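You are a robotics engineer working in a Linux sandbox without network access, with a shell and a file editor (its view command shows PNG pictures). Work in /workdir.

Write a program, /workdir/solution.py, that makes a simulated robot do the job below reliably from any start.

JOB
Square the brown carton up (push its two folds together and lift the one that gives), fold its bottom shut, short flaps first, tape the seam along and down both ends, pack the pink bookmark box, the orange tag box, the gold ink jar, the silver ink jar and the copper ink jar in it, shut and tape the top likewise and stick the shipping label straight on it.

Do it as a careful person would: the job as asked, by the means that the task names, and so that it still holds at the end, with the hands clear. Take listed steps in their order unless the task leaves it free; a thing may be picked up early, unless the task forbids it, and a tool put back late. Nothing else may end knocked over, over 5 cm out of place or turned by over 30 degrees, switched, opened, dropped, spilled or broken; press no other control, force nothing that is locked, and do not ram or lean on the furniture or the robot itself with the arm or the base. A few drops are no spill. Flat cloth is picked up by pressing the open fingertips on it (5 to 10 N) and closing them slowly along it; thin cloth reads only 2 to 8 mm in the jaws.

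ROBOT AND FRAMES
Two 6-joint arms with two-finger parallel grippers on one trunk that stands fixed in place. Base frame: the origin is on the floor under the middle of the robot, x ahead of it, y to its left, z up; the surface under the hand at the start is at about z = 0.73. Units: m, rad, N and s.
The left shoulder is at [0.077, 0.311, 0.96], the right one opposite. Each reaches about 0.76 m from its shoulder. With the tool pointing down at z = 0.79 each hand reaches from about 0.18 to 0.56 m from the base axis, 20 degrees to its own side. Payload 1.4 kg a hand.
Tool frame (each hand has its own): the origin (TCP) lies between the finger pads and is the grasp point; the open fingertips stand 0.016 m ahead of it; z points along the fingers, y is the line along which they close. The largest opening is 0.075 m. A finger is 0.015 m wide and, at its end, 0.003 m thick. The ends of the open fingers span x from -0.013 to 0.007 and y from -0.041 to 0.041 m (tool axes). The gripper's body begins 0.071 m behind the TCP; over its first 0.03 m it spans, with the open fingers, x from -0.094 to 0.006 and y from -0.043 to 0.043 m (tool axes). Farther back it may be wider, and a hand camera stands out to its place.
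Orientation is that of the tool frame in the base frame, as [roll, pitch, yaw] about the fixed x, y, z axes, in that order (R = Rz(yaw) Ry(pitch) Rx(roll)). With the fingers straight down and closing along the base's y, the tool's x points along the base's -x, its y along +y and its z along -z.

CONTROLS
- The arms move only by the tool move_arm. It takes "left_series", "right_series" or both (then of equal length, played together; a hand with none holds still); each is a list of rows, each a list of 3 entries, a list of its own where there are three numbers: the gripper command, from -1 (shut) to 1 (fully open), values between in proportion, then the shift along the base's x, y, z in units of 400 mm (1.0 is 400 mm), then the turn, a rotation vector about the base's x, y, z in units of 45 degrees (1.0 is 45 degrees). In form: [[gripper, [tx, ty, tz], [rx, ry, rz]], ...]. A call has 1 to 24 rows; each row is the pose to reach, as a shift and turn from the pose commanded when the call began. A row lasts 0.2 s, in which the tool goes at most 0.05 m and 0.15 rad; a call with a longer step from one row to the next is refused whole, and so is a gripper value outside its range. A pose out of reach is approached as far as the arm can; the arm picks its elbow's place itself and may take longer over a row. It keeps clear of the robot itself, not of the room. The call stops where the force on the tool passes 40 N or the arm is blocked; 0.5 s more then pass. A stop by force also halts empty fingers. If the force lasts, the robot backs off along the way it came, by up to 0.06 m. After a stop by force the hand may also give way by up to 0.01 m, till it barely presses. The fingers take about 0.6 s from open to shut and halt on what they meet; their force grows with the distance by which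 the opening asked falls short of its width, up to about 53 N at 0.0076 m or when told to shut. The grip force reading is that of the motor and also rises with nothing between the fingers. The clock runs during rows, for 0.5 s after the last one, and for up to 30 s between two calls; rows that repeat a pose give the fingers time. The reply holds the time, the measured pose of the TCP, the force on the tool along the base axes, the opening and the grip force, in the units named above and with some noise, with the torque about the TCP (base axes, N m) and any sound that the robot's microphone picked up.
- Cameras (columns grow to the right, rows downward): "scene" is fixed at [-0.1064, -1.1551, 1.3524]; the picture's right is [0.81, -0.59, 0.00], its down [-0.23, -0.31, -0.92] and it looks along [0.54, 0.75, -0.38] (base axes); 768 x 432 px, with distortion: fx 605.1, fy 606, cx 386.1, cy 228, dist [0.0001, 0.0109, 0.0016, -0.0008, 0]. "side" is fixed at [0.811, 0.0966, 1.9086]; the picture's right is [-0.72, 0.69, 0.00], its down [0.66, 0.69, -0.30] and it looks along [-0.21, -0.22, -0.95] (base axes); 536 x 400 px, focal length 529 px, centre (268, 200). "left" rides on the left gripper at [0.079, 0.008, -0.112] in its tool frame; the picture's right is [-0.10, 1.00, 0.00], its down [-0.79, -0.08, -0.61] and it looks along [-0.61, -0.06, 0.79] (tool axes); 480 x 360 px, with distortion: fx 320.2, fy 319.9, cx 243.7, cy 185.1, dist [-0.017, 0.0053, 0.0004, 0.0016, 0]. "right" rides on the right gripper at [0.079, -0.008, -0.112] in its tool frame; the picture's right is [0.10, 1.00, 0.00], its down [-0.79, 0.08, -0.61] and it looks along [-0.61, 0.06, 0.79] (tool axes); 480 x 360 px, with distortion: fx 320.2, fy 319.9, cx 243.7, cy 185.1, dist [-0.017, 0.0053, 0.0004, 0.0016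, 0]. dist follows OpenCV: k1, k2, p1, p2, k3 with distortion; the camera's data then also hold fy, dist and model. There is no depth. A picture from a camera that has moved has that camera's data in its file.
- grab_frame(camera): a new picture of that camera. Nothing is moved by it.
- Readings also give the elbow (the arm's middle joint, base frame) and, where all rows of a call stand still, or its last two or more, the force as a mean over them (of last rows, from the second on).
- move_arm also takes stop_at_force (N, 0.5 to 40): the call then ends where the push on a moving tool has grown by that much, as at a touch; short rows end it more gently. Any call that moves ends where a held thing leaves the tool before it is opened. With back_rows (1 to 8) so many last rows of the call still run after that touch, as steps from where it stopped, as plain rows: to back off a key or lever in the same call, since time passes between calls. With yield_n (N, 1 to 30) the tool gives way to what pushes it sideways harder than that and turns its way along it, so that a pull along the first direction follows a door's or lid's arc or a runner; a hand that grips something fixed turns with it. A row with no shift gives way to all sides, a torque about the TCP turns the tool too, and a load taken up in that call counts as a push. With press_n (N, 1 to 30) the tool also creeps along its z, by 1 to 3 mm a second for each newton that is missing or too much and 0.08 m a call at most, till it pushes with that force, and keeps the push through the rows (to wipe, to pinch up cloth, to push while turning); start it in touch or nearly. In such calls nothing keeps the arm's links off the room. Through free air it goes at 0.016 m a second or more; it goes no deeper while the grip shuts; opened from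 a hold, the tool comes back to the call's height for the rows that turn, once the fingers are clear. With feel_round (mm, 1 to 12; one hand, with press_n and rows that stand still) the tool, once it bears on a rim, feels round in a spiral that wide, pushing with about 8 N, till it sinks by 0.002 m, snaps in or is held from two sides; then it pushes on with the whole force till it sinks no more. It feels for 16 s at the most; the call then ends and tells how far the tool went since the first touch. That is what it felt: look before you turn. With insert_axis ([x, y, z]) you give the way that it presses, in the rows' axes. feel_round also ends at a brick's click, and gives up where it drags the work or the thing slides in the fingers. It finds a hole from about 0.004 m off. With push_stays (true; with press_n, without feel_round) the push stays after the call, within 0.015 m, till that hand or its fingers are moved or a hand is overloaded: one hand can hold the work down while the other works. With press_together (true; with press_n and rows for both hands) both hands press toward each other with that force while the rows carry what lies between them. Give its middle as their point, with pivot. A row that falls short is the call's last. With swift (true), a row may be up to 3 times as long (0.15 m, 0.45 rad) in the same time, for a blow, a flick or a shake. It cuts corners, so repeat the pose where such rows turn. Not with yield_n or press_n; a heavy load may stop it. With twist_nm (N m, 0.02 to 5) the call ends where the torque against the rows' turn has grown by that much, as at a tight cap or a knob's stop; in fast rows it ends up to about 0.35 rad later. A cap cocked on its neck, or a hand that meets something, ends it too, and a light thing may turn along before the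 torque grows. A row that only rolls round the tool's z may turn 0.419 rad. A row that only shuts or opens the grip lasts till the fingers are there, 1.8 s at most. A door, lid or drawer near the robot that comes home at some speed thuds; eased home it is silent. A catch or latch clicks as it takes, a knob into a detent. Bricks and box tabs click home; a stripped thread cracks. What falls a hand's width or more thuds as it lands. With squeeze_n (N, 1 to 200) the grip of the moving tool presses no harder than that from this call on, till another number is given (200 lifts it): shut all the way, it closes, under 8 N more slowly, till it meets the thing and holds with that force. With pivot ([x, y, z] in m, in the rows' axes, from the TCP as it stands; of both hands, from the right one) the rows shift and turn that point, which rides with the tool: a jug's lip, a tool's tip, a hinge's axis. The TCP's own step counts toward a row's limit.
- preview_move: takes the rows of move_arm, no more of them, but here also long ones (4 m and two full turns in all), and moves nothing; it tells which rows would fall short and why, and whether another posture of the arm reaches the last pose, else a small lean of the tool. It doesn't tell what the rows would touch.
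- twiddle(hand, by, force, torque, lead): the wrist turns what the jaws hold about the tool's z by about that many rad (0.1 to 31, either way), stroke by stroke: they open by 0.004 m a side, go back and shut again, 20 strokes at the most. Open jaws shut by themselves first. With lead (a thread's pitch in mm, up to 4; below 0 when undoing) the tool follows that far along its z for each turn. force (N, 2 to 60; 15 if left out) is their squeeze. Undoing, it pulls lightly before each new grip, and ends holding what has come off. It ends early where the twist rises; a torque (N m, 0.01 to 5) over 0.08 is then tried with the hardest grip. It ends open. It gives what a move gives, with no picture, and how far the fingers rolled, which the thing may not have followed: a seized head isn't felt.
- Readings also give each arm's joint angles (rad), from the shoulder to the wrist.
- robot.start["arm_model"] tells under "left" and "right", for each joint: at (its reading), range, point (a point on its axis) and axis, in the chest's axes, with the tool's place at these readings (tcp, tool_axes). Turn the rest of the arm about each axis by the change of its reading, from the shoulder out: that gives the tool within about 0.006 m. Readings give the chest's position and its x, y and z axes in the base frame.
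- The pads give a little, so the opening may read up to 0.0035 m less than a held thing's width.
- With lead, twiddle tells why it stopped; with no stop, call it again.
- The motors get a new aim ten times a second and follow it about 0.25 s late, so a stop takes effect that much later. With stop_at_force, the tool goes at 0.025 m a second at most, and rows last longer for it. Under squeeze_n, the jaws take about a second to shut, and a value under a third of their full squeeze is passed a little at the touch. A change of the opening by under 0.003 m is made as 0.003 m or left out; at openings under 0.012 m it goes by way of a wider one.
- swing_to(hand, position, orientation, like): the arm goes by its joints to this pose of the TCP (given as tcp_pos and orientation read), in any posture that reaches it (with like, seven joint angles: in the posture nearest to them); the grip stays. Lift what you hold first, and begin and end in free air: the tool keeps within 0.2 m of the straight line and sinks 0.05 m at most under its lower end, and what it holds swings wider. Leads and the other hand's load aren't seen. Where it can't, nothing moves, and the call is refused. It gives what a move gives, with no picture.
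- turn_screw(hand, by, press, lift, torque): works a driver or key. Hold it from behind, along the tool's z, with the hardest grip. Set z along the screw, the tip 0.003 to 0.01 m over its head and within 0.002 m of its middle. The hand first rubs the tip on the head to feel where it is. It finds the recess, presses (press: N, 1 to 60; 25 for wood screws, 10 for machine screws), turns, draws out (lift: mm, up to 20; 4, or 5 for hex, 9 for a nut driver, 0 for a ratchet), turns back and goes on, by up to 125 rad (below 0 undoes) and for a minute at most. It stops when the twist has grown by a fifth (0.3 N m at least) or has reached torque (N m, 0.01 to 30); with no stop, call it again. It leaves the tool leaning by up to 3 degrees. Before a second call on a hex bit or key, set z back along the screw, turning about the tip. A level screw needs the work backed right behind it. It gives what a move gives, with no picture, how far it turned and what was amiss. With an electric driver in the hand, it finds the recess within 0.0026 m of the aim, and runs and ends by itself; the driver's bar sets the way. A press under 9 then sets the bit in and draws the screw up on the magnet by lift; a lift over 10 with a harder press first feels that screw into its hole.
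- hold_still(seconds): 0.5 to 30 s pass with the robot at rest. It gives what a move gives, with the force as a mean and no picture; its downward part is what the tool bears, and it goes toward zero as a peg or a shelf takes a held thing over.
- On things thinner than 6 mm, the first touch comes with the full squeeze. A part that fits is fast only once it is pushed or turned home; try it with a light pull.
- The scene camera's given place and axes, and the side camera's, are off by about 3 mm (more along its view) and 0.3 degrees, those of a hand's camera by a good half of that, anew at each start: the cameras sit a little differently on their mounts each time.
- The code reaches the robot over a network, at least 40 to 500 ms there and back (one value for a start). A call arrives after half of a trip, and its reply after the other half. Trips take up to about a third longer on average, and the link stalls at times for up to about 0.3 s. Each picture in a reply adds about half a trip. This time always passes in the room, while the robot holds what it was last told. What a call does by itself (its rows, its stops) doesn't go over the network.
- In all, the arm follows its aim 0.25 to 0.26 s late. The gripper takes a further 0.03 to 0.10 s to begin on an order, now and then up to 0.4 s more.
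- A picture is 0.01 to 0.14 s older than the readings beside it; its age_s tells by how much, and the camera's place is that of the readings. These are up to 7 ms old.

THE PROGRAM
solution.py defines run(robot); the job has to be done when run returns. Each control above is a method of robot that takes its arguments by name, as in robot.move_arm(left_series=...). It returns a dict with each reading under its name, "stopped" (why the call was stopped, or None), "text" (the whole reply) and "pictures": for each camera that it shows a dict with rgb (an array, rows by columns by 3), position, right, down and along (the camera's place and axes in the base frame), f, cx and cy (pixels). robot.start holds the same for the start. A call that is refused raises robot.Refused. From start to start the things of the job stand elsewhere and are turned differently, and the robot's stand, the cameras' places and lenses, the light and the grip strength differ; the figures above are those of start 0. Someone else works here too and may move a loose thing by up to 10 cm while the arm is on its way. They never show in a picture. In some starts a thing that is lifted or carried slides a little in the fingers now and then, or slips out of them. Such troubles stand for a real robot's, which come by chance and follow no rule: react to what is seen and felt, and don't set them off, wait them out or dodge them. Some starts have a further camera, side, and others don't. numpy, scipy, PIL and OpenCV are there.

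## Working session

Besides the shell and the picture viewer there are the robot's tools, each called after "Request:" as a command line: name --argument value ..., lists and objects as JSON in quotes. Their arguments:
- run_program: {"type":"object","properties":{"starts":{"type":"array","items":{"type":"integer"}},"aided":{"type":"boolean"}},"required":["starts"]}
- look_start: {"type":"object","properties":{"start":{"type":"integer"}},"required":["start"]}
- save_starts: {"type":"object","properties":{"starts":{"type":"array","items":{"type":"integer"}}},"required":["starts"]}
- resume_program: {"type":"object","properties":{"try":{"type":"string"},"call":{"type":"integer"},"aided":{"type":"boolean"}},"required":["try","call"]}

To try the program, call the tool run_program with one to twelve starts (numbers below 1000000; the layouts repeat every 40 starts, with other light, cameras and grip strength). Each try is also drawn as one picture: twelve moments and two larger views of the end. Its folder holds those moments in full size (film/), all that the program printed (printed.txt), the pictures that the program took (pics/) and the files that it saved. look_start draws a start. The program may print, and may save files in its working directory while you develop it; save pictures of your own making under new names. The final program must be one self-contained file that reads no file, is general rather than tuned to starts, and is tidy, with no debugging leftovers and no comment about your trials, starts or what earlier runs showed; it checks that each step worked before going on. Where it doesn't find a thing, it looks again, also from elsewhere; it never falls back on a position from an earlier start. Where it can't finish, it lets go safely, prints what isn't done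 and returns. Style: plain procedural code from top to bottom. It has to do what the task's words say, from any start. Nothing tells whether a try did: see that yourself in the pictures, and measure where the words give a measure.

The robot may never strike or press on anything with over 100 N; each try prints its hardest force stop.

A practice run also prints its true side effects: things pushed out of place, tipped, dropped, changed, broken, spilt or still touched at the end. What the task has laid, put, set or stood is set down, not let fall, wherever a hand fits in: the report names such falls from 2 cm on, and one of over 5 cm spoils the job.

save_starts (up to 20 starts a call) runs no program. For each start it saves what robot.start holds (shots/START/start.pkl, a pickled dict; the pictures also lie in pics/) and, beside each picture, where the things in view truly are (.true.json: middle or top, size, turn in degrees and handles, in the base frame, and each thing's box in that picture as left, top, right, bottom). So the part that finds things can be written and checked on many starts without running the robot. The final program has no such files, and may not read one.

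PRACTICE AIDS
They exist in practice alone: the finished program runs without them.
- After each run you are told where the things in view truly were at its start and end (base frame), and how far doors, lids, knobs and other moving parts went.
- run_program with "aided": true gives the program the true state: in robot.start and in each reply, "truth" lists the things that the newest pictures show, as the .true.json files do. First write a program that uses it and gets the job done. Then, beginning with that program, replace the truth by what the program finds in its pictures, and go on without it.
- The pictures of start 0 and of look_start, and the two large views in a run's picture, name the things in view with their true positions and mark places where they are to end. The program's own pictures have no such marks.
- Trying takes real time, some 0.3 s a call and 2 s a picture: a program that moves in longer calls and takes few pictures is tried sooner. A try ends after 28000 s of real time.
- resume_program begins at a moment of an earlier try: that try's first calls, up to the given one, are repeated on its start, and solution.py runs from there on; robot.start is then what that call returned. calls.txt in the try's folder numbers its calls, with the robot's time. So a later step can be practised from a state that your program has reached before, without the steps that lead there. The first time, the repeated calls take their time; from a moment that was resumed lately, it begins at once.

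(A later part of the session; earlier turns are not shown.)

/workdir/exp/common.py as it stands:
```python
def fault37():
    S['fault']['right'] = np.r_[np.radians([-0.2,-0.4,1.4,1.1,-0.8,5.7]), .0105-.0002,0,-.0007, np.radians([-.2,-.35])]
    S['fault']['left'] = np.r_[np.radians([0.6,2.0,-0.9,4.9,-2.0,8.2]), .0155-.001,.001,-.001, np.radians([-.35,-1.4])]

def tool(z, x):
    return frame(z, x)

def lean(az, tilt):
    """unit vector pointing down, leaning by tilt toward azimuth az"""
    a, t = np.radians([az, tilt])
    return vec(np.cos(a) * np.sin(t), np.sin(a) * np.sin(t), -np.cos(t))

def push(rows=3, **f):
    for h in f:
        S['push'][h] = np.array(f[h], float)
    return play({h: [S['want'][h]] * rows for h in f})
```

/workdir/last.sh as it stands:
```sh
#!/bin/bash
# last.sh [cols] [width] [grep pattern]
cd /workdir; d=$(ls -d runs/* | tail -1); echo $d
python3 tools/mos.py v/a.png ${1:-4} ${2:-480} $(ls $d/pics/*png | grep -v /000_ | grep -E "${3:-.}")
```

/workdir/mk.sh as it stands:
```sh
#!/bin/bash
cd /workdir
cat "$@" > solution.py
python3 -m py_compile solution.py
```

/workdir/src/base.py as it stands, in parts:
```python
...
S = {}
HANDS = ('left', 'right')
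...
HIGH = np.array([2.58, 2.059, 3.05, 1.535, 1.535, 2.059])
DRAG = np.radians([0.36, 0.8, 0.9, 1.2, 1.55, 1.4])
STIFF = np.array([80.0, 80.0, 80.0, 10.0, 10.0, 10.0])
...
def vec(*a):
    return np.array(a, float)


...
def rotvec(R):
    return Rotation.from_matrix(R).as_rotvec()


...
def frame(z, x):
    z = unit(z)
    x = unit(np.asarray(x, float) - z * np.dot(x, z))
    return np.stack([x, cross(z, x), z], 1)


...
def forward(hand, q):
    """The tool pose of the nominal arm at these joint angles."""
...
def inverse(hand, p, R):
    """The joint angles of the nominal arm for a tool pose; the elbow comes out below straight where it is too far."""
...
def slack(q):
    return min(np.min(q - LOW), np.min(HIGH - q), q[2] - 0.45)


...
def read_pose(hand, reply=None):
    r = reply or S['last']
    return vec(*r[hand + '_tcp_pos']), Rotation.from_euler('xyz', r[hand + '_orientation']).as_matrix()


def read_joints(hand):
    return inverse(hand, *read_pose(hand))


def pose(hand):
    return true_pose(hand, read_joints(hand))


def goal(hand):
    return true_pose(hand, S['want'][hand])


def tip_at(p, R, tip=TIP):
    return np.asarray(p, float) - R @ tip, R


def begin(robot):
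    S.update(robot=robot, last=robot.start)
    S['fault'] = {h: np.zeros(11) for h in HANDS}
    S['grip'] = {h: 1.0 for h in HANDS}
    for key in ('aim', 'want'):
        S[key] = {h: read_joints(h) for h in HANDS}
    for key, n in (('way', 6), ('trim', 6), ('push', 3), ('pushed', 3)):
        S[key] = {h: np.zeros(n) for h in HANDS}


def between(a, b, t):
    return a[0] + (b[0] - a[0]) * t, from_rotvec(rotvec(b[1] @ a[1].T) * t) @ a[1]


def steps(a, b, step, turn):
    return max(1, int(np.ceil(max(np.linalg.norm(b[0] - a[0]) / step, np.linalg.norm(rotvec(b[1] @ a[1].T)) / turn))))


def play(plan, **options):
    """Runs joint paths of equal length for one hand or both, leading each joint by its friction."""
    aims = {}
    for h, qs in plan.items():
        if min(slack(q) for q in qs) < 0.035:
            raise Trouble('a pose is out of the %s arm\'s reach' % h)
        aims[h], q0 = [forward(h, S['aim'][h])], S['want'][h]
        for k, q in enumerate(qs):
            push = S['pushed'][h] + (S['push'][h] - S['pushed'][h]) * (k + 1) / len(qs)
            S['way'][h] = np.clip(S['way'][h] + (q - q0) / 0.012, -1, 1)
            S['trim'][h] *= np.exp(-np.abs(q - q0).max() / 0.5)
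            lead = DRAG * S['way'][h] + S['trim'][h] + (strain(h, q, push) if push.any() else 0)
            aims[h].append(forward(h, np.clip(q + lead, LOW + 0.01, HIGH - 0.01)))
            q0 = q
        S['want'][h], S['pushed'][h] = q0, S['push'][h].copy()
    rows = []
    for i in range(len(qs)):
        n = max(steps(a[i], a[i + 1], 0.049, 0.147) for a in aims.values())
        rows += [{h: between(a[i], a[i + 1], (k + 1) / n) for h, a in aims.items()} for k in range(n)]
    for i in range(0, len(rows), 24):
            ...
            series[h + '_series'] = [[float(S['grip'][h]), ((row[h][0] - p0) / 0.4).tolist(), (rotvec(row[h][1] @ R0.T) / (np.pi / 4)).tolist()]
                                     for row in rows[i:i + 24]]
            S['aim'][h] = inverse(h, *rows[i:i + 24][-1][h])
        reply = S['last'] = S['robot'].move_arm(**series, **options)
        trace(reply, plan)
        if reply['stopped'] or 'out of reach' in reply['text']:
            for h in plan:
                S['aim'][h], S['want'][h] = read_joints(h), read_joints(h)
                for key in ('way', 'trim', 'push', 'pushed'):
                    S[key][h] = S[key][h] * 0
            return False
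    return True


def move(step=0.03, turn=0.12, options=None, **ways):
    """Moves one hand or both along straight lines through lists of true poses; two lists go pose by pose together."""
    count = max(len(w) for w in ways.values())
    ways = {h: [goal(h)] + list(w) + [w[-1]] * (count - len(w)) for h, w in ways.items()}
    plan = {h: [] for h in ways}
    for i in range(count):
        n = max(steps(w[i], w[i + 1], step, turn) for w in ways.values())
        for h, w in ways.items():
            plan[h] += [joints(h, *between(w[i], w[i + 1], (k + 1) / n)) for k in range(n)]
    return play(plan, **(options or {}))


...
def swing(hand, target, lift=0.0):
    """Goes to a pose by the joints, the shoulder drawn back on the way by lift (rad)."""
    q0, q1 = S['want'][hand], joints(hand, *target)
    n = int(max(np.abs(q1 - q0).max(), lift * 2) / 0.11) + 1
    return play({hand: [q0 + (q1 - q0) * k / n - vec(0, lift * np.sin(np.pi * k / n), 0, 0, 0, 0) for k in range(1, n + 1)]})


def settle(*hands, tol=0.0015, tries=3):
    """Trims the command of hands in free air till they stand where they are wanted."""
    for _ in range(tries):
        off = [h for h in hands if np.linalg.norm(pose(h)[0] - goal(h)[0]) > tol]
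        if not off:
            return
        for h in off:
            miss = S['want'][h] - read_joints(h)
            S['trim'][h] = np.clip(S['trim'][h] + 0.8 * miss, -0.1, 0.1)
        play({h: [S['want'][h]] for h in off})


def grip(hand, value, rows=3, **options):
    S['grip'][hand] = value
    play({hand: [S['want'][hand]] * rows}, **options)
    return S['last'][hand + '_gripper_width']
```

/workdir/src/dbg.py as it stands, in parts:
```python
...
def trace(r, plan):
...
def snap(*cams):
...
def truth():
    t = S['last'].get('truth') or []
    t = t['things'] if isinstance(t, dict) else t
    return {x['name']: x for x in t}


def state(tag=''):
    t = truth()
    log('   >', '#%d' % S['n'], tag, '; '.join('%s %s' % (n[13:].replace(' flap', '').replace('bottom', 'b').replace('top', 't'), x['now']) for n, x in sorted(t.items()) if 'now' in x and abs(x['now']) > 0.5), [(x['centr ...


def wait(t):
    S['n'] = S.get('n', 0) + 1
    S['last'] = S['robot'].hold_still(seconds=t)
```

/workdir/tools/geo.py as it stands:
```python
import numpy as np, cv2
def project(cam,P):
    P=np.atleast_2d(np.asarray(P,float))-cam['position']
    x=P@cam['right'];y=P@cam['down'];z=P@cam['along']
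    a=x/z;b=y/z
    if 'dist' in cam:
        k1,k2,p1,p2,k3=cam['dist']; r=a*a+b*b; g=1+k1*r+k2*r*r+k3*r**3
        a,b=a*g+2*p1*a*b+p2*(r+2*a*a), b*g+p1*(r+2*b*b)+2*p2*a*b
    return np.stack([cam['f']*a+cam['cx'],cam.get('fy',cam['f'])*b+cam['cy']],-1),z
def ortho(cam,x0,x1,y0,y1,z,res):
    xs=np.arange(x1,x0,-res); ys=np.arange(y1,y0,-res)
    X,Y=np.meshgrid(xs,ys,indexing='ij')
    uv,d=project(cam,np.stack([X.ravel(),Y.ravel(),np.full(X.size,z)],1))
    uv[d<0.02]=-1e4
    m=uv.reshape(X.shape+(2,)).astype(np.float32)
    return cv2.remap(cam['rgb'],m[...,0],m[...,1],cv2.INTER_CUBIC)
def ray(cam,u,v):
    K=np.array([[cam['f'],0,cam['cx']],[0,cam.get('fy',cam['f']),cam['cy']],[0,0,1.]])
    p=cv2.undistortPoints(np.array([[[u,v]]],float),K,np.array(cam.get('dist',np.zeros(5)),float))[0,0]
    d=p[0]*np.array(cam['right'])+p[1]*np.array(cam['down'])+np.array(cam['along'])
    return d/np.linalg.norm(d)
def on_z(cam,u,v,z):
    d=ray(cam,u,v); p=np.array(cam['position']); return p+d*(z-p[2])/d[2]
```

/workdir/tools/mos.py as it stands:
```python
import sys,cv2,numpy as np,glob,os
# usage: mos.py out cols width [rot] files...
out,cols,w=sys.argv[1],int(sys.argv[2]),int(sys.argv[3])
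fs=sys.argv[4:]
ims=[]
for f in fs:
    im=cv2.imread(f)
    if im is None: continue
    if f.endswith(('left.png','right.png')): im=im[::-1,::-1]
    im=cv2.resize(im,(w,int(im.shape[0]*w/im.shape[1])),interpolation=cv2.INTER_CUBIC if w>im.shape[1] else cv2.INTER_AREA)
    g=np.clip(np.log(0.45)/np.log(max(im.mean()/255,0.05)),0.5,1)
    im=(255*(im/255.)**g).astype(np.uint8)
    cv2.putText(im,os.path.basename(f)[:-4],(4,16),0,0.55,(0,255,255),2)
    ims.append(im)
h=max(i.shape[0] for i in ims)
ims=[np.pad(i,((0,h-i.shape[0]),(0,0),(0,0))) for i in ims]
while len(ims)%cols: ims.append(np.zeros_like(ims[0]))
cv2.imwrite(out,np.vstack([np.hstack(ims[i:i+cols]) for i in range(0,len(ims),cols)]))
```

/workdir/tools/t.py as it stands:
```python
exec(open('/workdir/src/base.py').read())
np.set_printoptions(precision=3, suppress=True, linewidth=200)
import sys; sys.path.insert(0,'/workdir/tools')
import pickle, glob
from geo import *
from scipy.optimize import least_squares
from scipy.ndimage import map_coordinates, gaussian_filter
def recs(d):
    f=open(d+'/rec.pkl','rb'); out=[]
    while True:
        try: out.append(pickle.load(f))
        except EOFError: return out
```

```bash
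cd /workdir && tail -n +9 $(ls -d runs/* | tail -1)/log.txt; ./last.sh 3 500
```

```text
  #6 t12 l [ 0.466 -0.033  0.764] e [ 6. -3.  4.] dq [ 0.   0.  -0.7 -0.6  0.3 -0.3] F [-2.  2.  1.] w0 
  #6 t12 r [ 0.459 -0.442  0.759] e [-1.  3. -1.] dq [0.1 0.3 0.1 0.1 0.6 0.1] F [-2.  2.  1.] w0 
  #7 t14 l [ 0.465 -0.033  0.74 ] e [ 5. -3.  7.] dq [-0.  -0.2 -1.4  1.2  0.4 -0.4] F [0. 2. 2.] w0 
  #7 t14 r [ 0.463 -0.444  0.741] e [3. 1. 8.] dq [ 0.1 -0.8 -0.3  0.7  0.5  0.1] F [-0.  0.  1.] w0 
  #8 t15 l [ 0.469 -0.04   0.74 ] e [ 8. -2.  8.] dq [ 0.3 -0.4 -1.1  0.3  0.4  0.3] F [ 2. -1. -0.] w0 stopped in row 2 (right hand): the force on the tool passed its limit 
  #8 t15 r [ 0.463 -0.431  0.734] e [ 3. -4.  9.] dq [-0.3  0.2 -2.6  2.7  0.  -0.7] F [-1.  0.  1.] w0 stopped in row 2 (right hand): the force on the tool passed its limit 
   > #8 touch back wall 178.0; left wall 2.0; right wall 2.0 [([0.46, -0.155, 0.732], -90.0, 0)]
  #9 t16 l [ 0.468 -0.047  0.742] e [-1. -7.  2.] dq [-0.4 -0.1  0.2 -1.2 -0.9 -0.1] F [2. 2. 1.] w0 
  #9 t16 r [ 0.462 -0.424  0.736] e [-1.  7.  2.] dq [ 0.5  0.1 -0.   1.   0.9 -0.1] F [ 1. -4.  0.] w0 
  #10 t17 r [ 0.459 -0.423  0.735] e [-1.  4. -7.] dq [ 0.2  1.1  0.1 -0.6  0.8 -0. ] F [ 4. -8. -1.] w0 
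  #11 t18 l [ 0.468 -0.045  0.74 ] e [-1. -5.  1.] dq [-0.3 -0.1  0.4 -1.3 -0.7  0. ] F [-1.  1. -0.] w0 stopped in row 3 (left hand): the arm was blocked; the commanded pose 
  #11 t18 r [ 0.459 -0.423  0.734] e [-1.  4. -7.] dq [ 0.1  1.   0.4 -0.8  0.8  0.3] F [ 1. -1.  1.] w0 stopped in row 3 (left hand): the arm was blocked; the commanded pose 
   > #11 10 back wall 178.0; left wall 2.0; right wall 2.0 [([0.46, -0.156, 0.732], -90.0, 0)]
  #15 t20 l [ 0.455 -0.125  0.774] e [-13. -75.  31.] dq [ -4.3  -0.1  -0.8 -10.7  -9.1  -2.6] F [ 0. -0. -1.] w0 stopped in row 3 (left hand): the arm was blocked; the commanded pose 
  #15 t20 r [ 0.447 -0.355  0.758] e [-11.  65.  22.] dq [4.7 0.  1.3 8.1 8.9 0.1] F [-1.  0.  0.] w0 stopped in row 3 (left hand): the arm was blocked; the commanded pose 
   > #15 15 back wall 178.0; left wall 2.0; right wall 2.0 [([0.459, -0.111, 0.732], -92.0, 0)]
  #16 t22 l [ 0.424 -0.203  0.825] e [-30. -74.  48.] dq [ -5.1  -0.5  -1.1 -12.   -8.2  -2.3] F [ 0. -0.  0.] w0 stopped in row 3 (left hand): the arm was blocked; the commanded pose 
  #16 t22 r [ 0.442 -0.297  0.793] e [-4. 55. 34.] dq [ 4.4  0.1  0.1  8.6 10.1  0.3] F [-0. -0.  0.] w0 stopped in row 3 (left hand): the arm was blocked; the commanded pose 
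   > #16 20 back wall 178.0; left wall 2.0; right wall 2.0 [([0.459, -0.111, 0.732], -92.0, 0)]
  #17 t24 l [ 0.37  -0.275  0.885] e [-52. -70.  56.] dq [ -6.5   0.1  -1.6 -14.2  -6.1  -2.6] F [ 0.  0. -1.] w0 stopped in row 3 (left hand): the arm was blocked; the commanded pose 
  #17 t24 r [ 0.44  -0.234  0.83 ] e [-1. 60. 34.] dq [ 6.3  0.7 -0.   8.  11.2 -0. ] F [ 1.  0. -0.] w0 stopped in row 3 (left hand): the arm was blocked; the commanded pose 
   > #17 25 back wall 178.0; left wall 2.0; right wall 2.0 [([0.459, -0.111, 0.732], -92.0, 0)]
  #18 t26 l [ 0.32  -0.325  0.941] e [-48. -49.  52.] dq [ -5.9   0.1  -2.6 -10.6  -0.1  -1.3] F [ 0. -1.  0.] w0 stopped in row 3 (left hand): the arm was blocked; the commanded pose 
  #18 t26 r [ 0.44  -0.172  0.858] e [ 1. 61. 26.] dq [ 7.8 -0.2  0.9  3.2 10.1  1.2] F [-0. -1. -0.] w0 stopped in row 3 (left hand): the arm was blocked; the commanded pose 
   > #18 30 back wall 178.0; left wall 2.0; right wall 2.0 [([0.459, -0.111, 0.732], -92.0, 0)]
  #22 t27 l [ 0.302 -0.334  0.944] e [-18.  -9.   3.] dq [-1.9  0.  -0.1 -0.8  0.6  0.1] F [-0.  3. -1.] w0 
  #22 t27 r [ 0.435 -0.14   0.865] e [-4. 32.  6.] dq [ 4.5 -0.   0.1 -0.   3.1  0.2] F [1. 0. 1.] w0 
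     ! left hand out of reach, approached as far as the arm can: row 2 (row 2: the arm would meet the other arm; short by 0.026 m and 0.052 rad)
     ! right hand out of reach, approached as far as the arm can: row 2 (row 2: the arm would meet the other arm; short by 0.012 m and 0.017 rad)
   > #22 35 back wall 178.0; left wall 2.0; right wall 2.0 []
runs/009_start37
```

View /workdir/v/a.png

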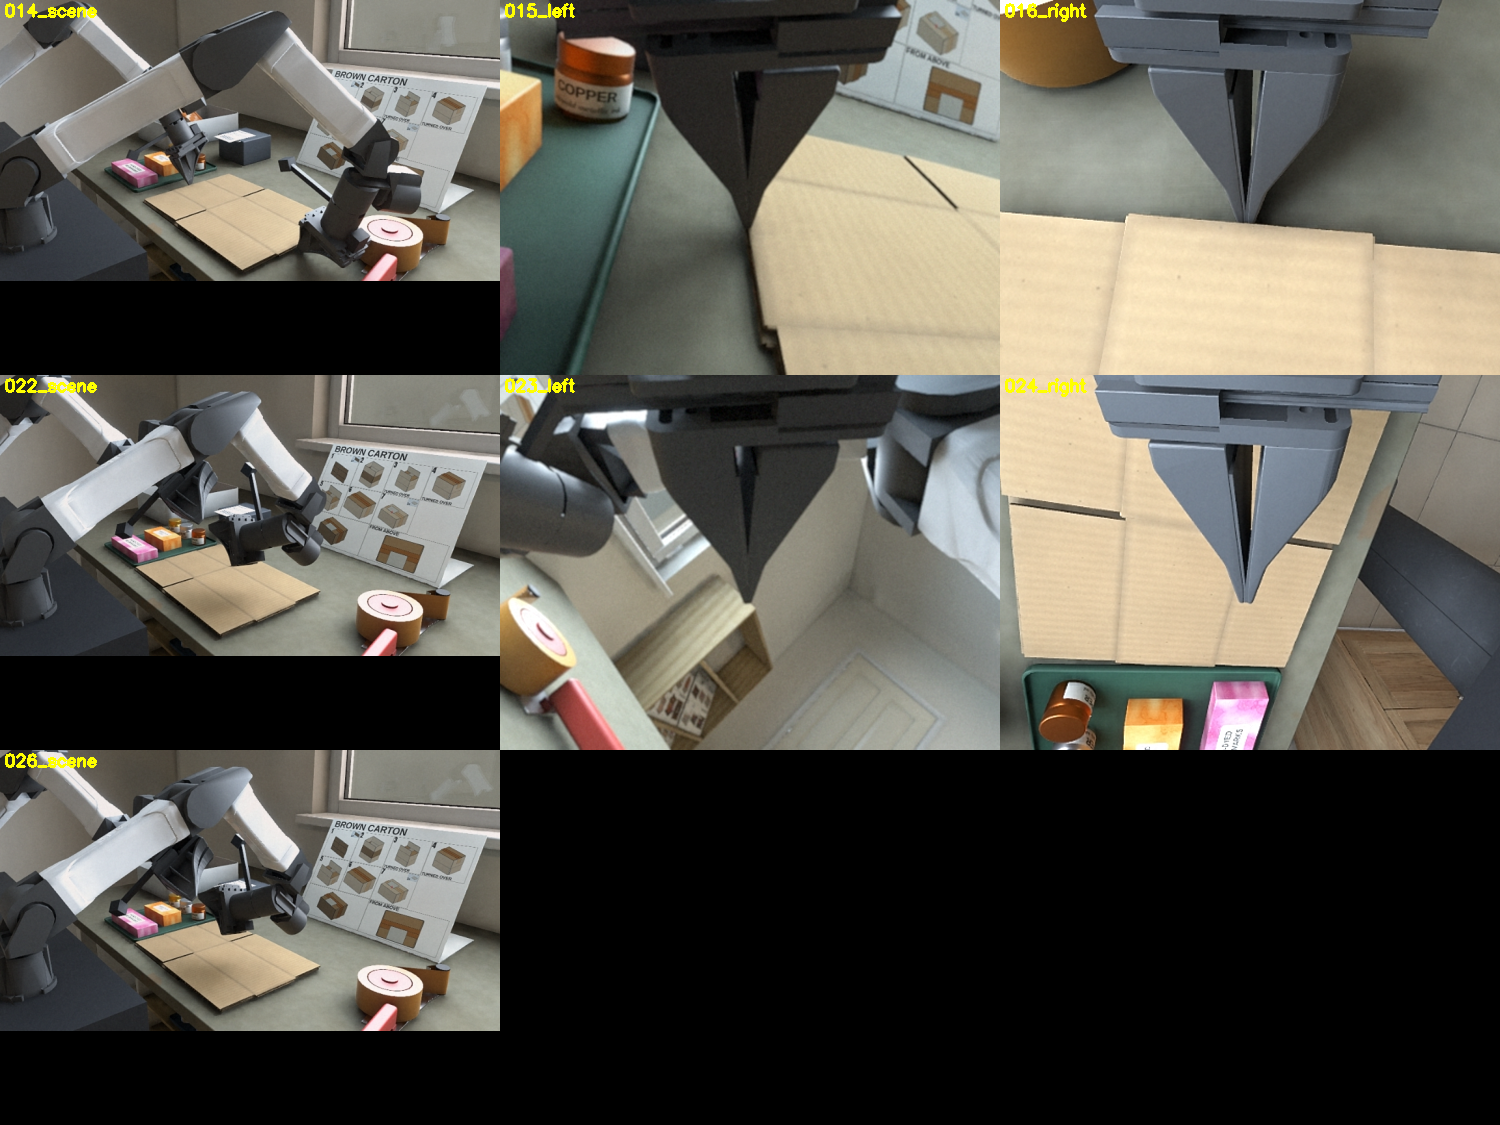

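```bash
cd /workdir && cat > /tmp/a.py <<'E'
exec(open('/workdir/tools/t.py').read())
for r in recs('runs/009_start37'):
    if r[0]=='move' and r[1] in (8,11): print(r[2]['text'][-700:]); print('---')
E
python3 /tmp/a.py; sed -n 7,12p runs/009_start37/calls.txt | cut -c1-700
cat > exp/f1.py <<'E'
def raw(qs, rows=2):
    series = {}
    for h, q in qs.items():
        a, b = forward(h, S['aim'][h]), forward(h, q)
        n = max(rows, max(steps(forward(k, S['aim'][k]), forward(k, v), .045, .14) for k, v in qs.items()))
        series[h + '_series'] = [[-1, ((p - a[0]) / .4).tolist(), (rotvec(R @ a[1].T) / (np.pi / 4)).tolist()] for p, R in (between(a, b, (k + 1) / n) for k in range(n))]
    for h in qs: S['aim'][h] = qs[h].copy()
    S['last'] = S['robot'].move_arm(**series)
    trace(S['last'], qs)

def run(robot):
    begin(robot)
    rng = np.random.default_rng(1)
    for i in range(14):
        base = {}
        for h, s in (('left', 1), ('right', -1)):
            while True:
                R = frame(lean(rng.uniform(-90, 90), rng.uniform(0, 60)), [-1, rng.uniform(-1, 1), 0])
                p = vec(rng.uniform(.28, .55), s * rng.uniform(.2, .45), rng.uniform(.93, 1.02))
                q = inverse(h, p, R)
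                if slack(q) > .25: break
            base[h] = q
        raw(base)
        if i % 3 == 0:
            wait(3); trace(S['last'], base)
        for k in range(7):
            raw({h: base[h] + rng.uniform(-1, 1, 6) * vec(.03, .04, .04, .07, .08, .08) for h in HANDS}, rows=int(rng.integers(1, 5)))
E
./mk.sh src/base.py src/dbg.py exp/common.py exp/f1.py
```

```text
91]
right_orientation: [3.072, -0.344, 1.695]
right_wrist_force: [-1.2, 0.3, 0.7]
right_torque: [-0.01, -0.02, -0.04]
right_gripper_width: 0.0
right_finger_force: 0.1
right_joint angles: [-0.531, 1.08, 0.0, 1.232, 0.988, 1.257, 0.902]
right_elbow: [0.2782, -0.4281, 1.084]
left joints allow a turn about the tool's z of: [2.967, -1.222]
right joints allow a turn about the tool's z of: [1.047, -2.967]
chest position: [-0.0, 0.0003, 0.96]
chest axes: [[1.0, 0.0, 0.0], [0.0, 1.0, 0.0], [0.0, 0.0, 1.0]]
stops so far: 1, the hardest at 40 N
stopped in row 2 (right hand): the force on the tool passed its limit at 40 N (the readings are from after the stop); the commanded pose is now the measured one
---
t_elbow: [0.2379, 0.1621, 1.1262]
right_tcp_pos: [0.4544, -0.4283, 0.749]
right_orientation: [3.073, -0.358, 1.683]
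right_wrist_force: [0.7, -0.6, 1.3]
right_torque: [-0.03, -0.01, 0.01]
right_gripper_width: 0.0
right_finger_force: 0.0
right_joint angles: [-0.525, 1.058, 0.0, 1.285, 0.962, 1.244, 0.92]
right_elbow: [0.276, -0.4251, 1.09]
left joints allow a turn about the tool's z of: [2.967, -1.047]
right joints allow a turn about the tool's z of: [1.047, -3.142]
chest position: [-0.0, 0.0003, 0.96]
chest axes: [[1.0, 0.0, 0.0], [0.0, 1.0, 0.0], [0.0, 0.0, 1.0]]
stops so far: 2, the hardest at 40 N
stopped in row 3 (left hand): the arm was blocked; the commanded pose is now the measured one
---
7 13.5 s move_arm
8 14.7 s move_arm
9 16.0 s move_arm
10 16.7 s move_arm
11 18.4 s move_arm
12 18.4 s grab_frame
```

Request:
run_program --starts '[37,4]'

```text
start 37: the program ran to its end; ended at 153 s after 117 calls; force stops 0; side effects: none; picture: runs/010_start37/film.png
truly, at the start (base frame, m): brown carton middle [0.46, -0.155, 0.732], turned -90.0 degrees; pink bookmark box middle [0.385, 0.105, 0.746], turned -90.0 degrees; brown carton inside top [0.415, -0.155, 0.808], turned -90.0 degrees; orange tag box middle [0.47, 0.105, 0.75], turned -90.0 degrees; gold ink jar middle [0.548, 0.169, 0.754], turned -90.0 degrees; silver ink jar middle [0.548, 0.105, 0.754], turned -90.0 degrees; copper ink jar middle [0.548, 0.041, 0.754], turned -90.0 degrees; shipping label middle [0.677, 0.04, 0.805], turned -90.0 degrees; brown carton left bottom flap middle [0.375, -0.12, 0.738], turned to 0.0 degrees (shut 90.0, open 0.0); brown carton front bottom flap middle [0.371, -0.155, 0.732], turned to 0.0 degrees (shut 90.0, open 0.0); brown carton left wall middle [0.46, -0.12, 0.738], turned to 2.0 degrees (shut 90.0, open 0.0); brown carton back bottom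 flap middle [0.371, -0.305, 0.741], turned to 0.0 degrees (shut 90.0, open 0.0); brown carton right bottom flap middle [0.375, -0.34, 0.734], turned to -0.0 degrees (shut 90.0, open 0.0); brown carton back wall middle [0.46, -0.305, 0.741], turned to 178.0 degrees (shut 90.0, open 0.0); brown carton left top flap middle [0.545, -0.12, 0.738], turned to 0.0 degrees (shut 90.0, open 0.0); brown carton right wall middle [0.46, -0.34, 0.734], turned to 2.0 degrees (shut 90.0, open 0.0)
truly, at the end (base frame, m): brown carton middle [0.46, -0.155, 0.732], turned -90.0 degrees; pink bookmark box middle [0.385, 0.105, 0.746], turned -90.0 degrees; brown carton inside top [0.415, -0.155, 0.808], turned -90.0 degrees; orange tag box middle [0.47, 0.105, 0.75], turned -90.0 degrees; gold ink jar middle [0.548, 0.169, 0.754], turned -90.0 degrees; silver ink jar middle [0.548, 0.105, 0.754], turned -90.0 degrees; copper ink jar middle [0.548, 0.041, 0.754], turned -90.0 degrees; shipping label middle [0.677, 0.04, 0.805], turned -90.0 degrees; brown carton back bottom flap middle [0.371, -0.305, 0.741], turned to 0.0 degrees (shut 90.0, open 0.0); brown carton right bottom flap middle [0.375, -0.34, 0.734], turned to -0.0 degrees (shut 90.0, open 0.0); brown carton back wall middle [0.46, -0.305, 0.741], turned to 178.0 degrees (shut 90.0, open 0.0); brown carton right wall middle [0.46, -0.34, 0.734], turned to 2.0 degrees (shut 90.0, open 0.0); brown carton front bottom flap middle [0.371, -0.155, 0.732], turned to 0.0 degrees (shut 90.0, open 0.0); order tray middle [0.465, 0.105, 0.735], turned -90.0 degrees; brown carton left bottom flap middle [0.375, -0.12, 0.738], turned to 0.0 degrees (shut 90.0, open 0.0); brown carton back top flap middle [0.549, -0.305, 0.741],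 turned to 0.0 degrees (shut 90.0, open 0.0)
truly, parts that move: brown carton left bottom flap turns from 90 (shut) to 0 (open) degrees: 0 at the start, 0 to 0 on the way, 0 at the end; brown carton front bottom flap turns from 90 (shut) to 0 (open) degrees: 0 at the start, 0 to 0 on the way, 0 at the end; brown carton left wall turns from 90 (shut) to 0 (open) degrees: 2 at the start, 2 to 2 on the way, 2 at the end; brown carton back bottom flap turns from 90 (shut) to 0 (open) degrees: 0 at the start, 0 to 0 on the way, 0 at the end; brown carton right bottom flap turns from 90 (shut) to 0 (open) degrees: -0 at the start, -0 to -0 on the way, -0 at the end; brown carton back wall turns from 90 (shut) to 0 (open) degrees: 178 at the start, 178 to 178 on the way, 178 at the end; brown carton left top flap turns from 90 (shut) to 0 (open) degrees: 0 at the start, 0 to 0 on the way, 0 at the end; brown carton right wall turns from 90 (shut) to 0 (open) degrees: 2 at the start, 2 to 2 on the way, 2 at the end

start 4: the program ran to its end; ended at 156 s after 117 calls; force stops 0; side effects: none; picture: runs/010_start4/film.png
truly, at the start (base frame, m): brown carton middle [0.41, -0.155, 0.732], turned -90.0 degrees; pink bookmark box middle [0.335, 0.105, 0.746], turned -90.0 degrees; brown carton inside top [0.365, -0.155, 0.808], turned -90.0 degrees; orange tag box middle [0.42, 0.105, 0.75], turned -90.0 degrees; gold ink jar middle [0.498, 0.169, 0.754], turned -90.0 degrees; silver ink jar middle [0.498, 0.105, 0.754], turned -90.0 degrees; copper ink jar middle [0.498, 0.041, 0.754], turned -90.0 degrees; shipping label middle [0.627, 0.04, 0.805], turned -90.0 degrees; brown carton left bottom flap middle [0.325, -0.12, 0.738], turned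 to 0.0 degrees (shut 90.0, open 0.0); brown carton front bottom flap middle [0.321, -0.155, 0.732], turned to 0.0 degrees (shut 90.0, open 0.0); brown carton back bottom flap middle [0.321, -0.305, 0.741], turned to 0.0 degrees (shut 90.0, open 0.0); brown carton left wall middle [0.41, -0.12, 0.738], turned to 2.0 degrees (shut 90.0, open 0.0); brown carton right bottom flap middle [0.325, -0.34, 0.734], turned to -0.0 degrees (shut 90.0, open 0.0); brown carton back wall middle [0.41, -0.305, 0.741], turned to 178.0 degrees (shut 90.0, open 0.0); brown carton right wall middle [0.41, -0.34, 0.734], turned to 2.0 degrees (shut 90.0, open 0.0); brown carton left top flap middle [0.495, -0.12, 0.738], turned to 0.0 degrees (shut 90.0, open 0.0)
truly, at the end (base frame, m): pink bookmark box middle [0.335, 0.105, 0.746], turned -90.0 degrees; brown carton inside top [0.365, -0.155, 0.808], turned -90.0 degrees; orange tag box middle [0.42, 0.105, 0.75], turned -90.0 degrees; gold ink jar middle [0.498, 0.169, 0.754], turned -90.0 degrees; silver ink jar middle [0.498, 0.105, 0.754], turned -90.0 degrees; copper ink jar middle [0.498, 0.041, 0.754], turned -90.0 degrees; shipping label middle [0.627, 0.04, 0.805], turned -90.0 degrees; brown carton back bottom flap middle [0.321, -0.305, 0.741], turned to 0.0 degrees (shut 90.0, open 0.0); brown carton right bottom flap middle [0.325, -0.34, 0.734], turned to -0.0 degrees (shut 90.0, open 0.0); brown carton back wall middle [0.41, -0.305, 0.741], turned to 178.0 degrees (shut 90.0, open 0.0); brown carton right wall middle [0.41, -0.34, 0.734], turned to 2.0 degrees (shut 90.0, open 0.0); brown carton back top flap middle [0.499, -0.305, 0.741], turned to 0.0 degrees (shut 90.0, open 0.0); order tray middle [0.415, 0.105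, 0.735], turned -90.0 degrees; brown carton right top flap middle [0.495, -0.34, 0.734], turned to -0.0 degrees (shut 90.0, open 0.0); brown carton front bottom flap middle [0.321, -0.155, 0.732], turned to 0.0 degrees (shut 90.0, open 0.0); brown carton left bottom flap middle [0.325, -0.12, 0.738], turned to 0.0 degrees (shut 90.0, open 0.0)
truly, parts that move: brown carton left bottom flap turns from 90 (shut) to 0 (open) degrees: 0 at the start, 0 to 0 on the way, 0 at the end; brown carton front bottom flap turns from 90 (shut) to 0 (open) degrees: 0 at the start, 0 to 0 on the way, 0 at the end; brown carton back bottom flap turns from 90 (shut) to 0 (open) degrees: 0 at the start, 0 to 0 on the way, 0 at the end; brown carton left wall turns from 90 (shut) to 0 (open) degrees: 2 at the start, 2 to 2 on the way, 2 at the end; brown carton right bottom flap turns from 90 (shut) to 0 (open) degrees: -0 at the start, -0 to -0 on the way, -0 at the end; brown carton back wall turns from 90 (shut) to 0 (open) degrees: 178 at the start, 178 to 178 on the way, 178 at the end; brown carton right wall turns from 90 (shut) to 0 (open) degrees: 2 at the start, 2 to 2 on the way, 2 at the end; brown carton left top flap turns from 90 (shut) to 0 (open) degrees: 0 at the start, 0 to 0 on the way, 0 at the end
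```

```bash
cd /workdir && cat > /tmp/a.py <<'E'
exec(open('/workdir/tools/t.py').read())
import matplotlib; matplotlib.use('Agg'); import matplotlib.pyplot as plt
def jac(h,q):
    p,R=forward(h,q); J=np.zeros((6,6))
    for j in range(6):
        p1,R1=forward(h,q+np.eye(6)[j]*1e-5); J[:3,j]=(p1-p)/1e-5; J[3:,j]=rotvec(R1@R.T)/1e-5
    return J
fig,ax=plt.subplots(4,6,figsize=(18,11))
for a,d in enumerate(['runs/010_start37','runs/010_start4']):
  for b,h in enumerate(HANDS):
    rs=[r for r in recs(d) if r[0]=='move']
    Q=np.array([inverse(h,*read_pose(h,r[2])) for r in rs]); A=np.array([r[3]['aim'][h] for r in rs])
    dq=np.degrees(np.diff(Q,axis=0)); e=np.degrees(A-Q)[1:]
    for j in range(6):
        x=ax[2*a+b,j]; x.scatter(np.clip(dq[:,j],-7,7),e[:,j],c=Q[1:,1],s=10); x.grid(); x.set_title('%s %s q%d'%(d[-2:],h,j+1))
    for i in range(1,len(A)):
        if np.allclose(A[i],A[i-1]) and b==0: print(dq[i-1].round(2))
plt.tight_layout(); plt.savefig('v/a.png',dpi=80)
E
python3 /tmp/a.py
```

```text
Traceback (most recent call last):
  File "/tmp/a.py", line 2, in <module>
    import matplotlib; matplotlib.use('Agg'); import matplotlib.pyplot as plt
    ^^^^^^^^^^^^^^^^^
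ModuleNotFoundError: No module named 'matplotlib'
```

View /workdir/v/a.png

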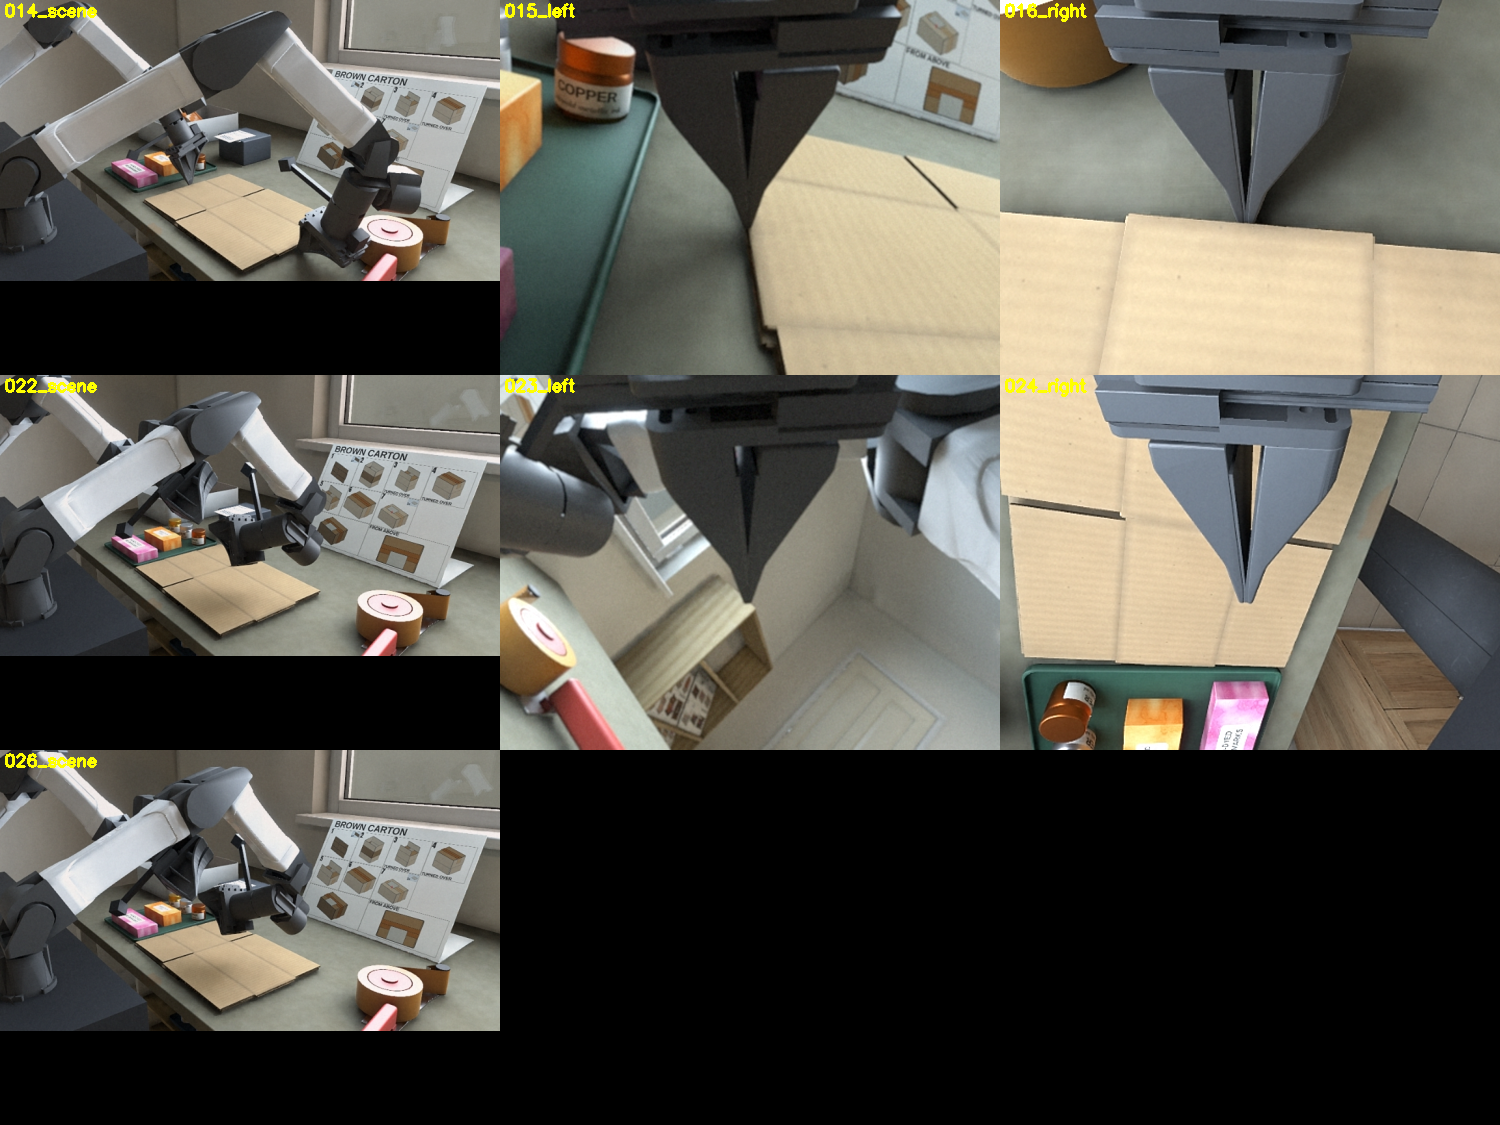

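```bash
cd /workdir && cat >> tools/t.py <<'E'
def jac(h,q):
    p,R=forward(h,q); J=np.zeros((6,6))
    for j in range(6):
        p1,R1=forward(h,q+np.eye(6)[j]*1e-5); J[:3,j]=(p1-p)/1e-5; J[3:,j]=rotvec(R1@R.T)/1e-5
    return J
def scat(x,y,c,xr,yr,title,w=250,h=200):
    im=np.full((h,w,3),255,np.uint8); X=lambda v:int((v-xr[0])/(xr[1]-xr[0])*(w-1)); Y=lambda v:int((yr[1]-v)/(yr[1]-yr[0])*(h-1))
    for v in range(int(yr[0]),int(yr[1])+1): cv2.line(im,(0,Y(v)),(w,Y(v)),(210,)*3 if v else (90,)*3)
    cv2.line(im,(X(0),0),(X(0),h),(90,)*3); c=(c-c.min())/(np.ptp(c)+1e-9)
    for a,b,k in zip(x,y,c): cv2.circle(im,(X(a),Y(b)),2,(int(255*(1-k)),0,int(255*k)),-1)
    cv2.putText(im,title,(3,14),0,.45,(0,0,0)); cv2.rectangle(im,(0,0),(w-1,h-1),(0,0,0)); return im
E
cat > /tmp/a.py <<'E'
exec(open('/workdir/tools/t.py').read())
rows=[]
for a,d in enumerate(['runs/010_start37','runs/010_start4']):
  for b,h in enumerate(HANDS):
    rs=[r for r in recs(d) if r[0]=='move']
    Q=np.array([inverse(h,*read_pose(h,r[2])) for r in rs]); A=np.array([r[3]['aim'][h] for r in rs])
    dq=np.degrees(np.diff(Q,axis=0)); e=np.degrees(A-Q)[1:]
    rows.append(np.hstack([scat(np.clip(dq[:,j],-7,7),e[:,j],Q[1:,1],(-7.5,7.5),(-3,3),'%s %s q%d'%(d[-2:],h,j+1)) for j in range(6)]))
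    for i in range(1,len(A)):
        if np.allclose(A[i],A[i-1]) and b==0: print(dq[i-1].round(2))
cv2.imwrite('v/a.png',np.vstack(rows))
E
python3 /tmp/a.py
```

```text
[-0.01  0.04  0.08 -2.43  1.22 -1.68]
[ 0.09 -0.06  0.11 -0.07 -1.3   0.52]
[-0.07  0.07 -0.04  1.35 -0.06  1.98]
[-0.02 -0.01 -0.    2.03  0.18 -1.61]
[ 0.05 -0.16  0.09 -3.05 -0.3   2.05]
[-0.08 -0.    0.12 -2.31  1.51 -1.73]
[ 0.07 -0.03 -0.03  0.07 -1.24  0.6 ]
[-0.01 -0.03  0.12  1.09 -0.04  2.17]
[-0.04  0.04 -0.08  1.46  0.09 -1.01]
[ 0.04 -0.15  0.06 -3.1  -0.42  2.02]
```

View /workdir/v/a.png

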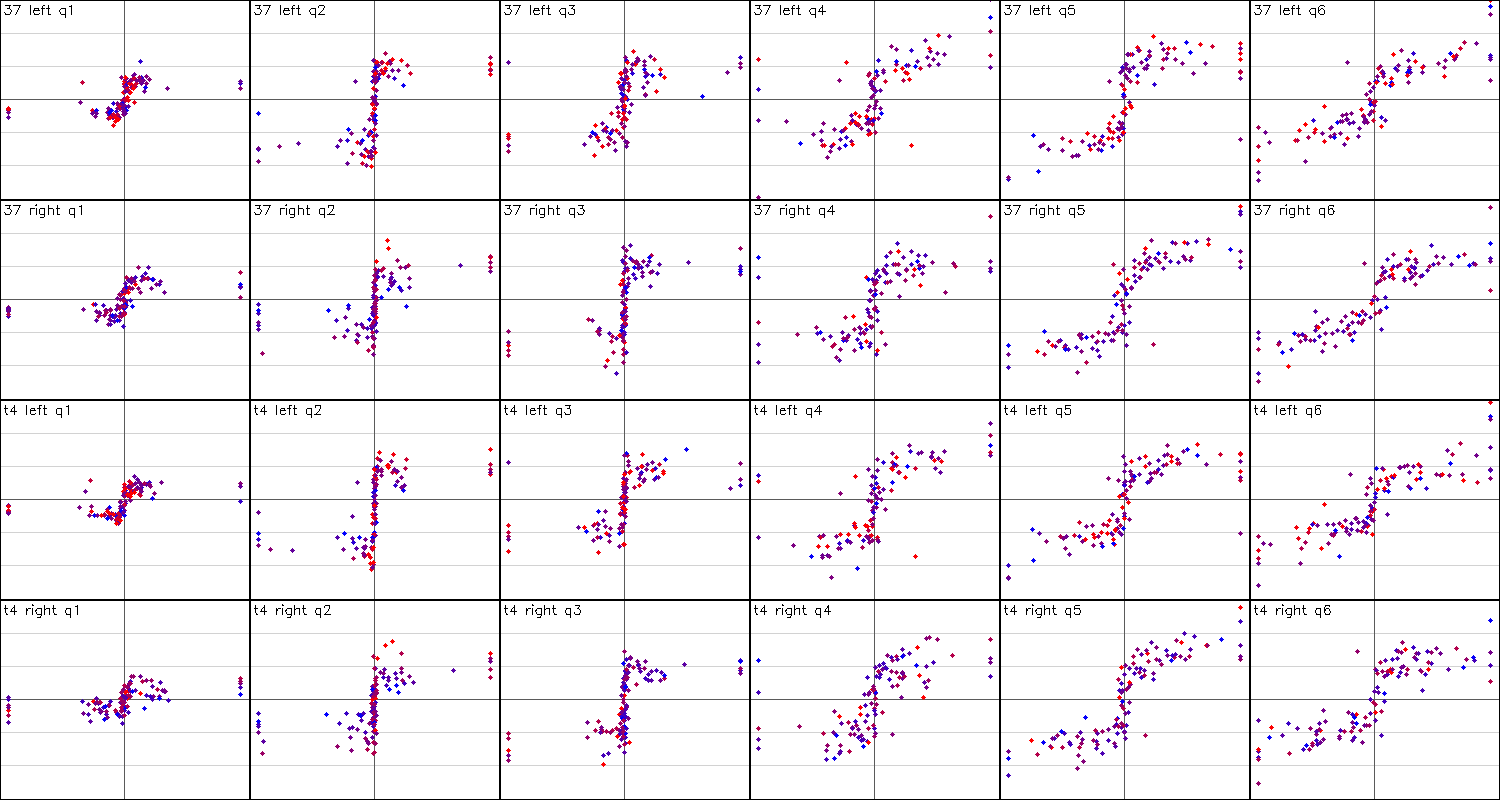

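```bash
cd /workdir && python3 - <<'E'
s=open('src/base.py').read()
s=s.replace("DRAG = np.radians([0.36, 0.8, 0.9, 1.2, 1.55, 1.4])","DRAG = np.radians([0.42, 1.0, 1.0, 1.0, 1.1, 0.85])")
s=s.replace("(('way', 6), ('trim', 6), ('push', 3), ('pushed', 3))","(('way', 6), ('push', 3), ('pushed', 3))")
s=s.replace("('way', 'trim', 'push', 'pushed')","('way', 'push', 'pushed')")
s=s.replace('''            S['way'][h] = np.clip(S['way'][h] + (q - q0) / 0.012, -1, 1)
            S['trim'][h] *= np.exp(-np.abs(q - q0).max() / 0.5)
            lead = DRAG * S['way'][h] + S['trim'][h] + (''','''            if np.abs(q - q0).max() > 1e-6:
                S['way'][h] = np.clip(S['way'][h] + (q - q0) / 0.005, -1, 1)
            lead = DRAG * S['way'][h] + (''')
a=s.index("def settle"); b=s.index("def grip")
s=s[:a]+'''def settle(*hands, tol=0.0015, tries=3):
    """Leads the joints of hands in free air on till they stand where they are wanted."""
    for _ in range(tries):
        off = [h for h in hands if np.linalg.norm(pose(h)[0] - goal(h)[0]) > tol]
        if not off:
            return
        for h in off:
            miss = S['want'][h] - read_joints(h)
            way, side = S['way'][h], np.sign(miss)
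            fresh = np.where(way * side > 0.4, way + miss / DRAG, 0.75 * side)
            S['way'][h] = np.clip(np.where(np.abs(miss) > 0.002, fresh, way), -4, 4)
        play({h: [S['want'][h]] * 2 for h in off})


'''+s[b:]
s=s.replace("def move(step=0.03, turn=0.12, options=None, **ways):","def move(step=0.03, turn=0.12, rest=1, options=None, **ways):")
s=s.replace("    return play(plan, **(options or {}))","    return play({h: qs + qs[-1:] * rest for h, qs in plan.items()}, **(options or {}))")
open('src/base.py','w').write(s)
s=open('src/dbg.py').read()
s=s.replace("'trim', ","")
open('src/dbg.py','w').write(s)
E
cat > exp/s1.py <<'E'
def run(robot):
    begin(robot); fault37()
    S['grip'] = {'left': -1, 'right': -1}
    RL = frame(lean(-45, 25), [-1, 0, 0])
    RR = frame(lean(90, 20), [0, 1, 0])
    swing('left', tip_at([.46, -.02, .85], RL))
    swing('right', tip_at([.46, -.45, .82], RR))
    push(left=[0, -15, 0]); push(left=[0, 0, 0])
    move(left=[tip_at([.46, -.030, .745], RL)], right=[tip_at([.46, -.435, .745], RR)])
    settle('left', 'right')
    move(left=[tip_at([.46, -.030, .727], RL)], right=[tip_at([.46, -.435, .727], RR)], step=0.003)
    face = vec(.007, 0, .016)
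    move(left=[tip_at([.46, -.040, .729], RL)], right=[tip_at([.46, -.418, .727], RR, face)], step=0.003)
    state('touch')
    for F in (4, 6, 8, 10, 12, 14, 16, 18, 20, 22, 24, 26, 28, 30):
        if not push(left=[0, -F, -2], right=[0, F, 0], rows=2): break
        state(str(F))
        if F in (10, 30): snap('scene', 'left', 'right')
        if truth()['brown carton right wall']['now'] > 3: break
    snap('scene')
E
./mk.sh src/base.py src/dbg.py exp/common.py exp/s1.py
```

```text
(no output)
```

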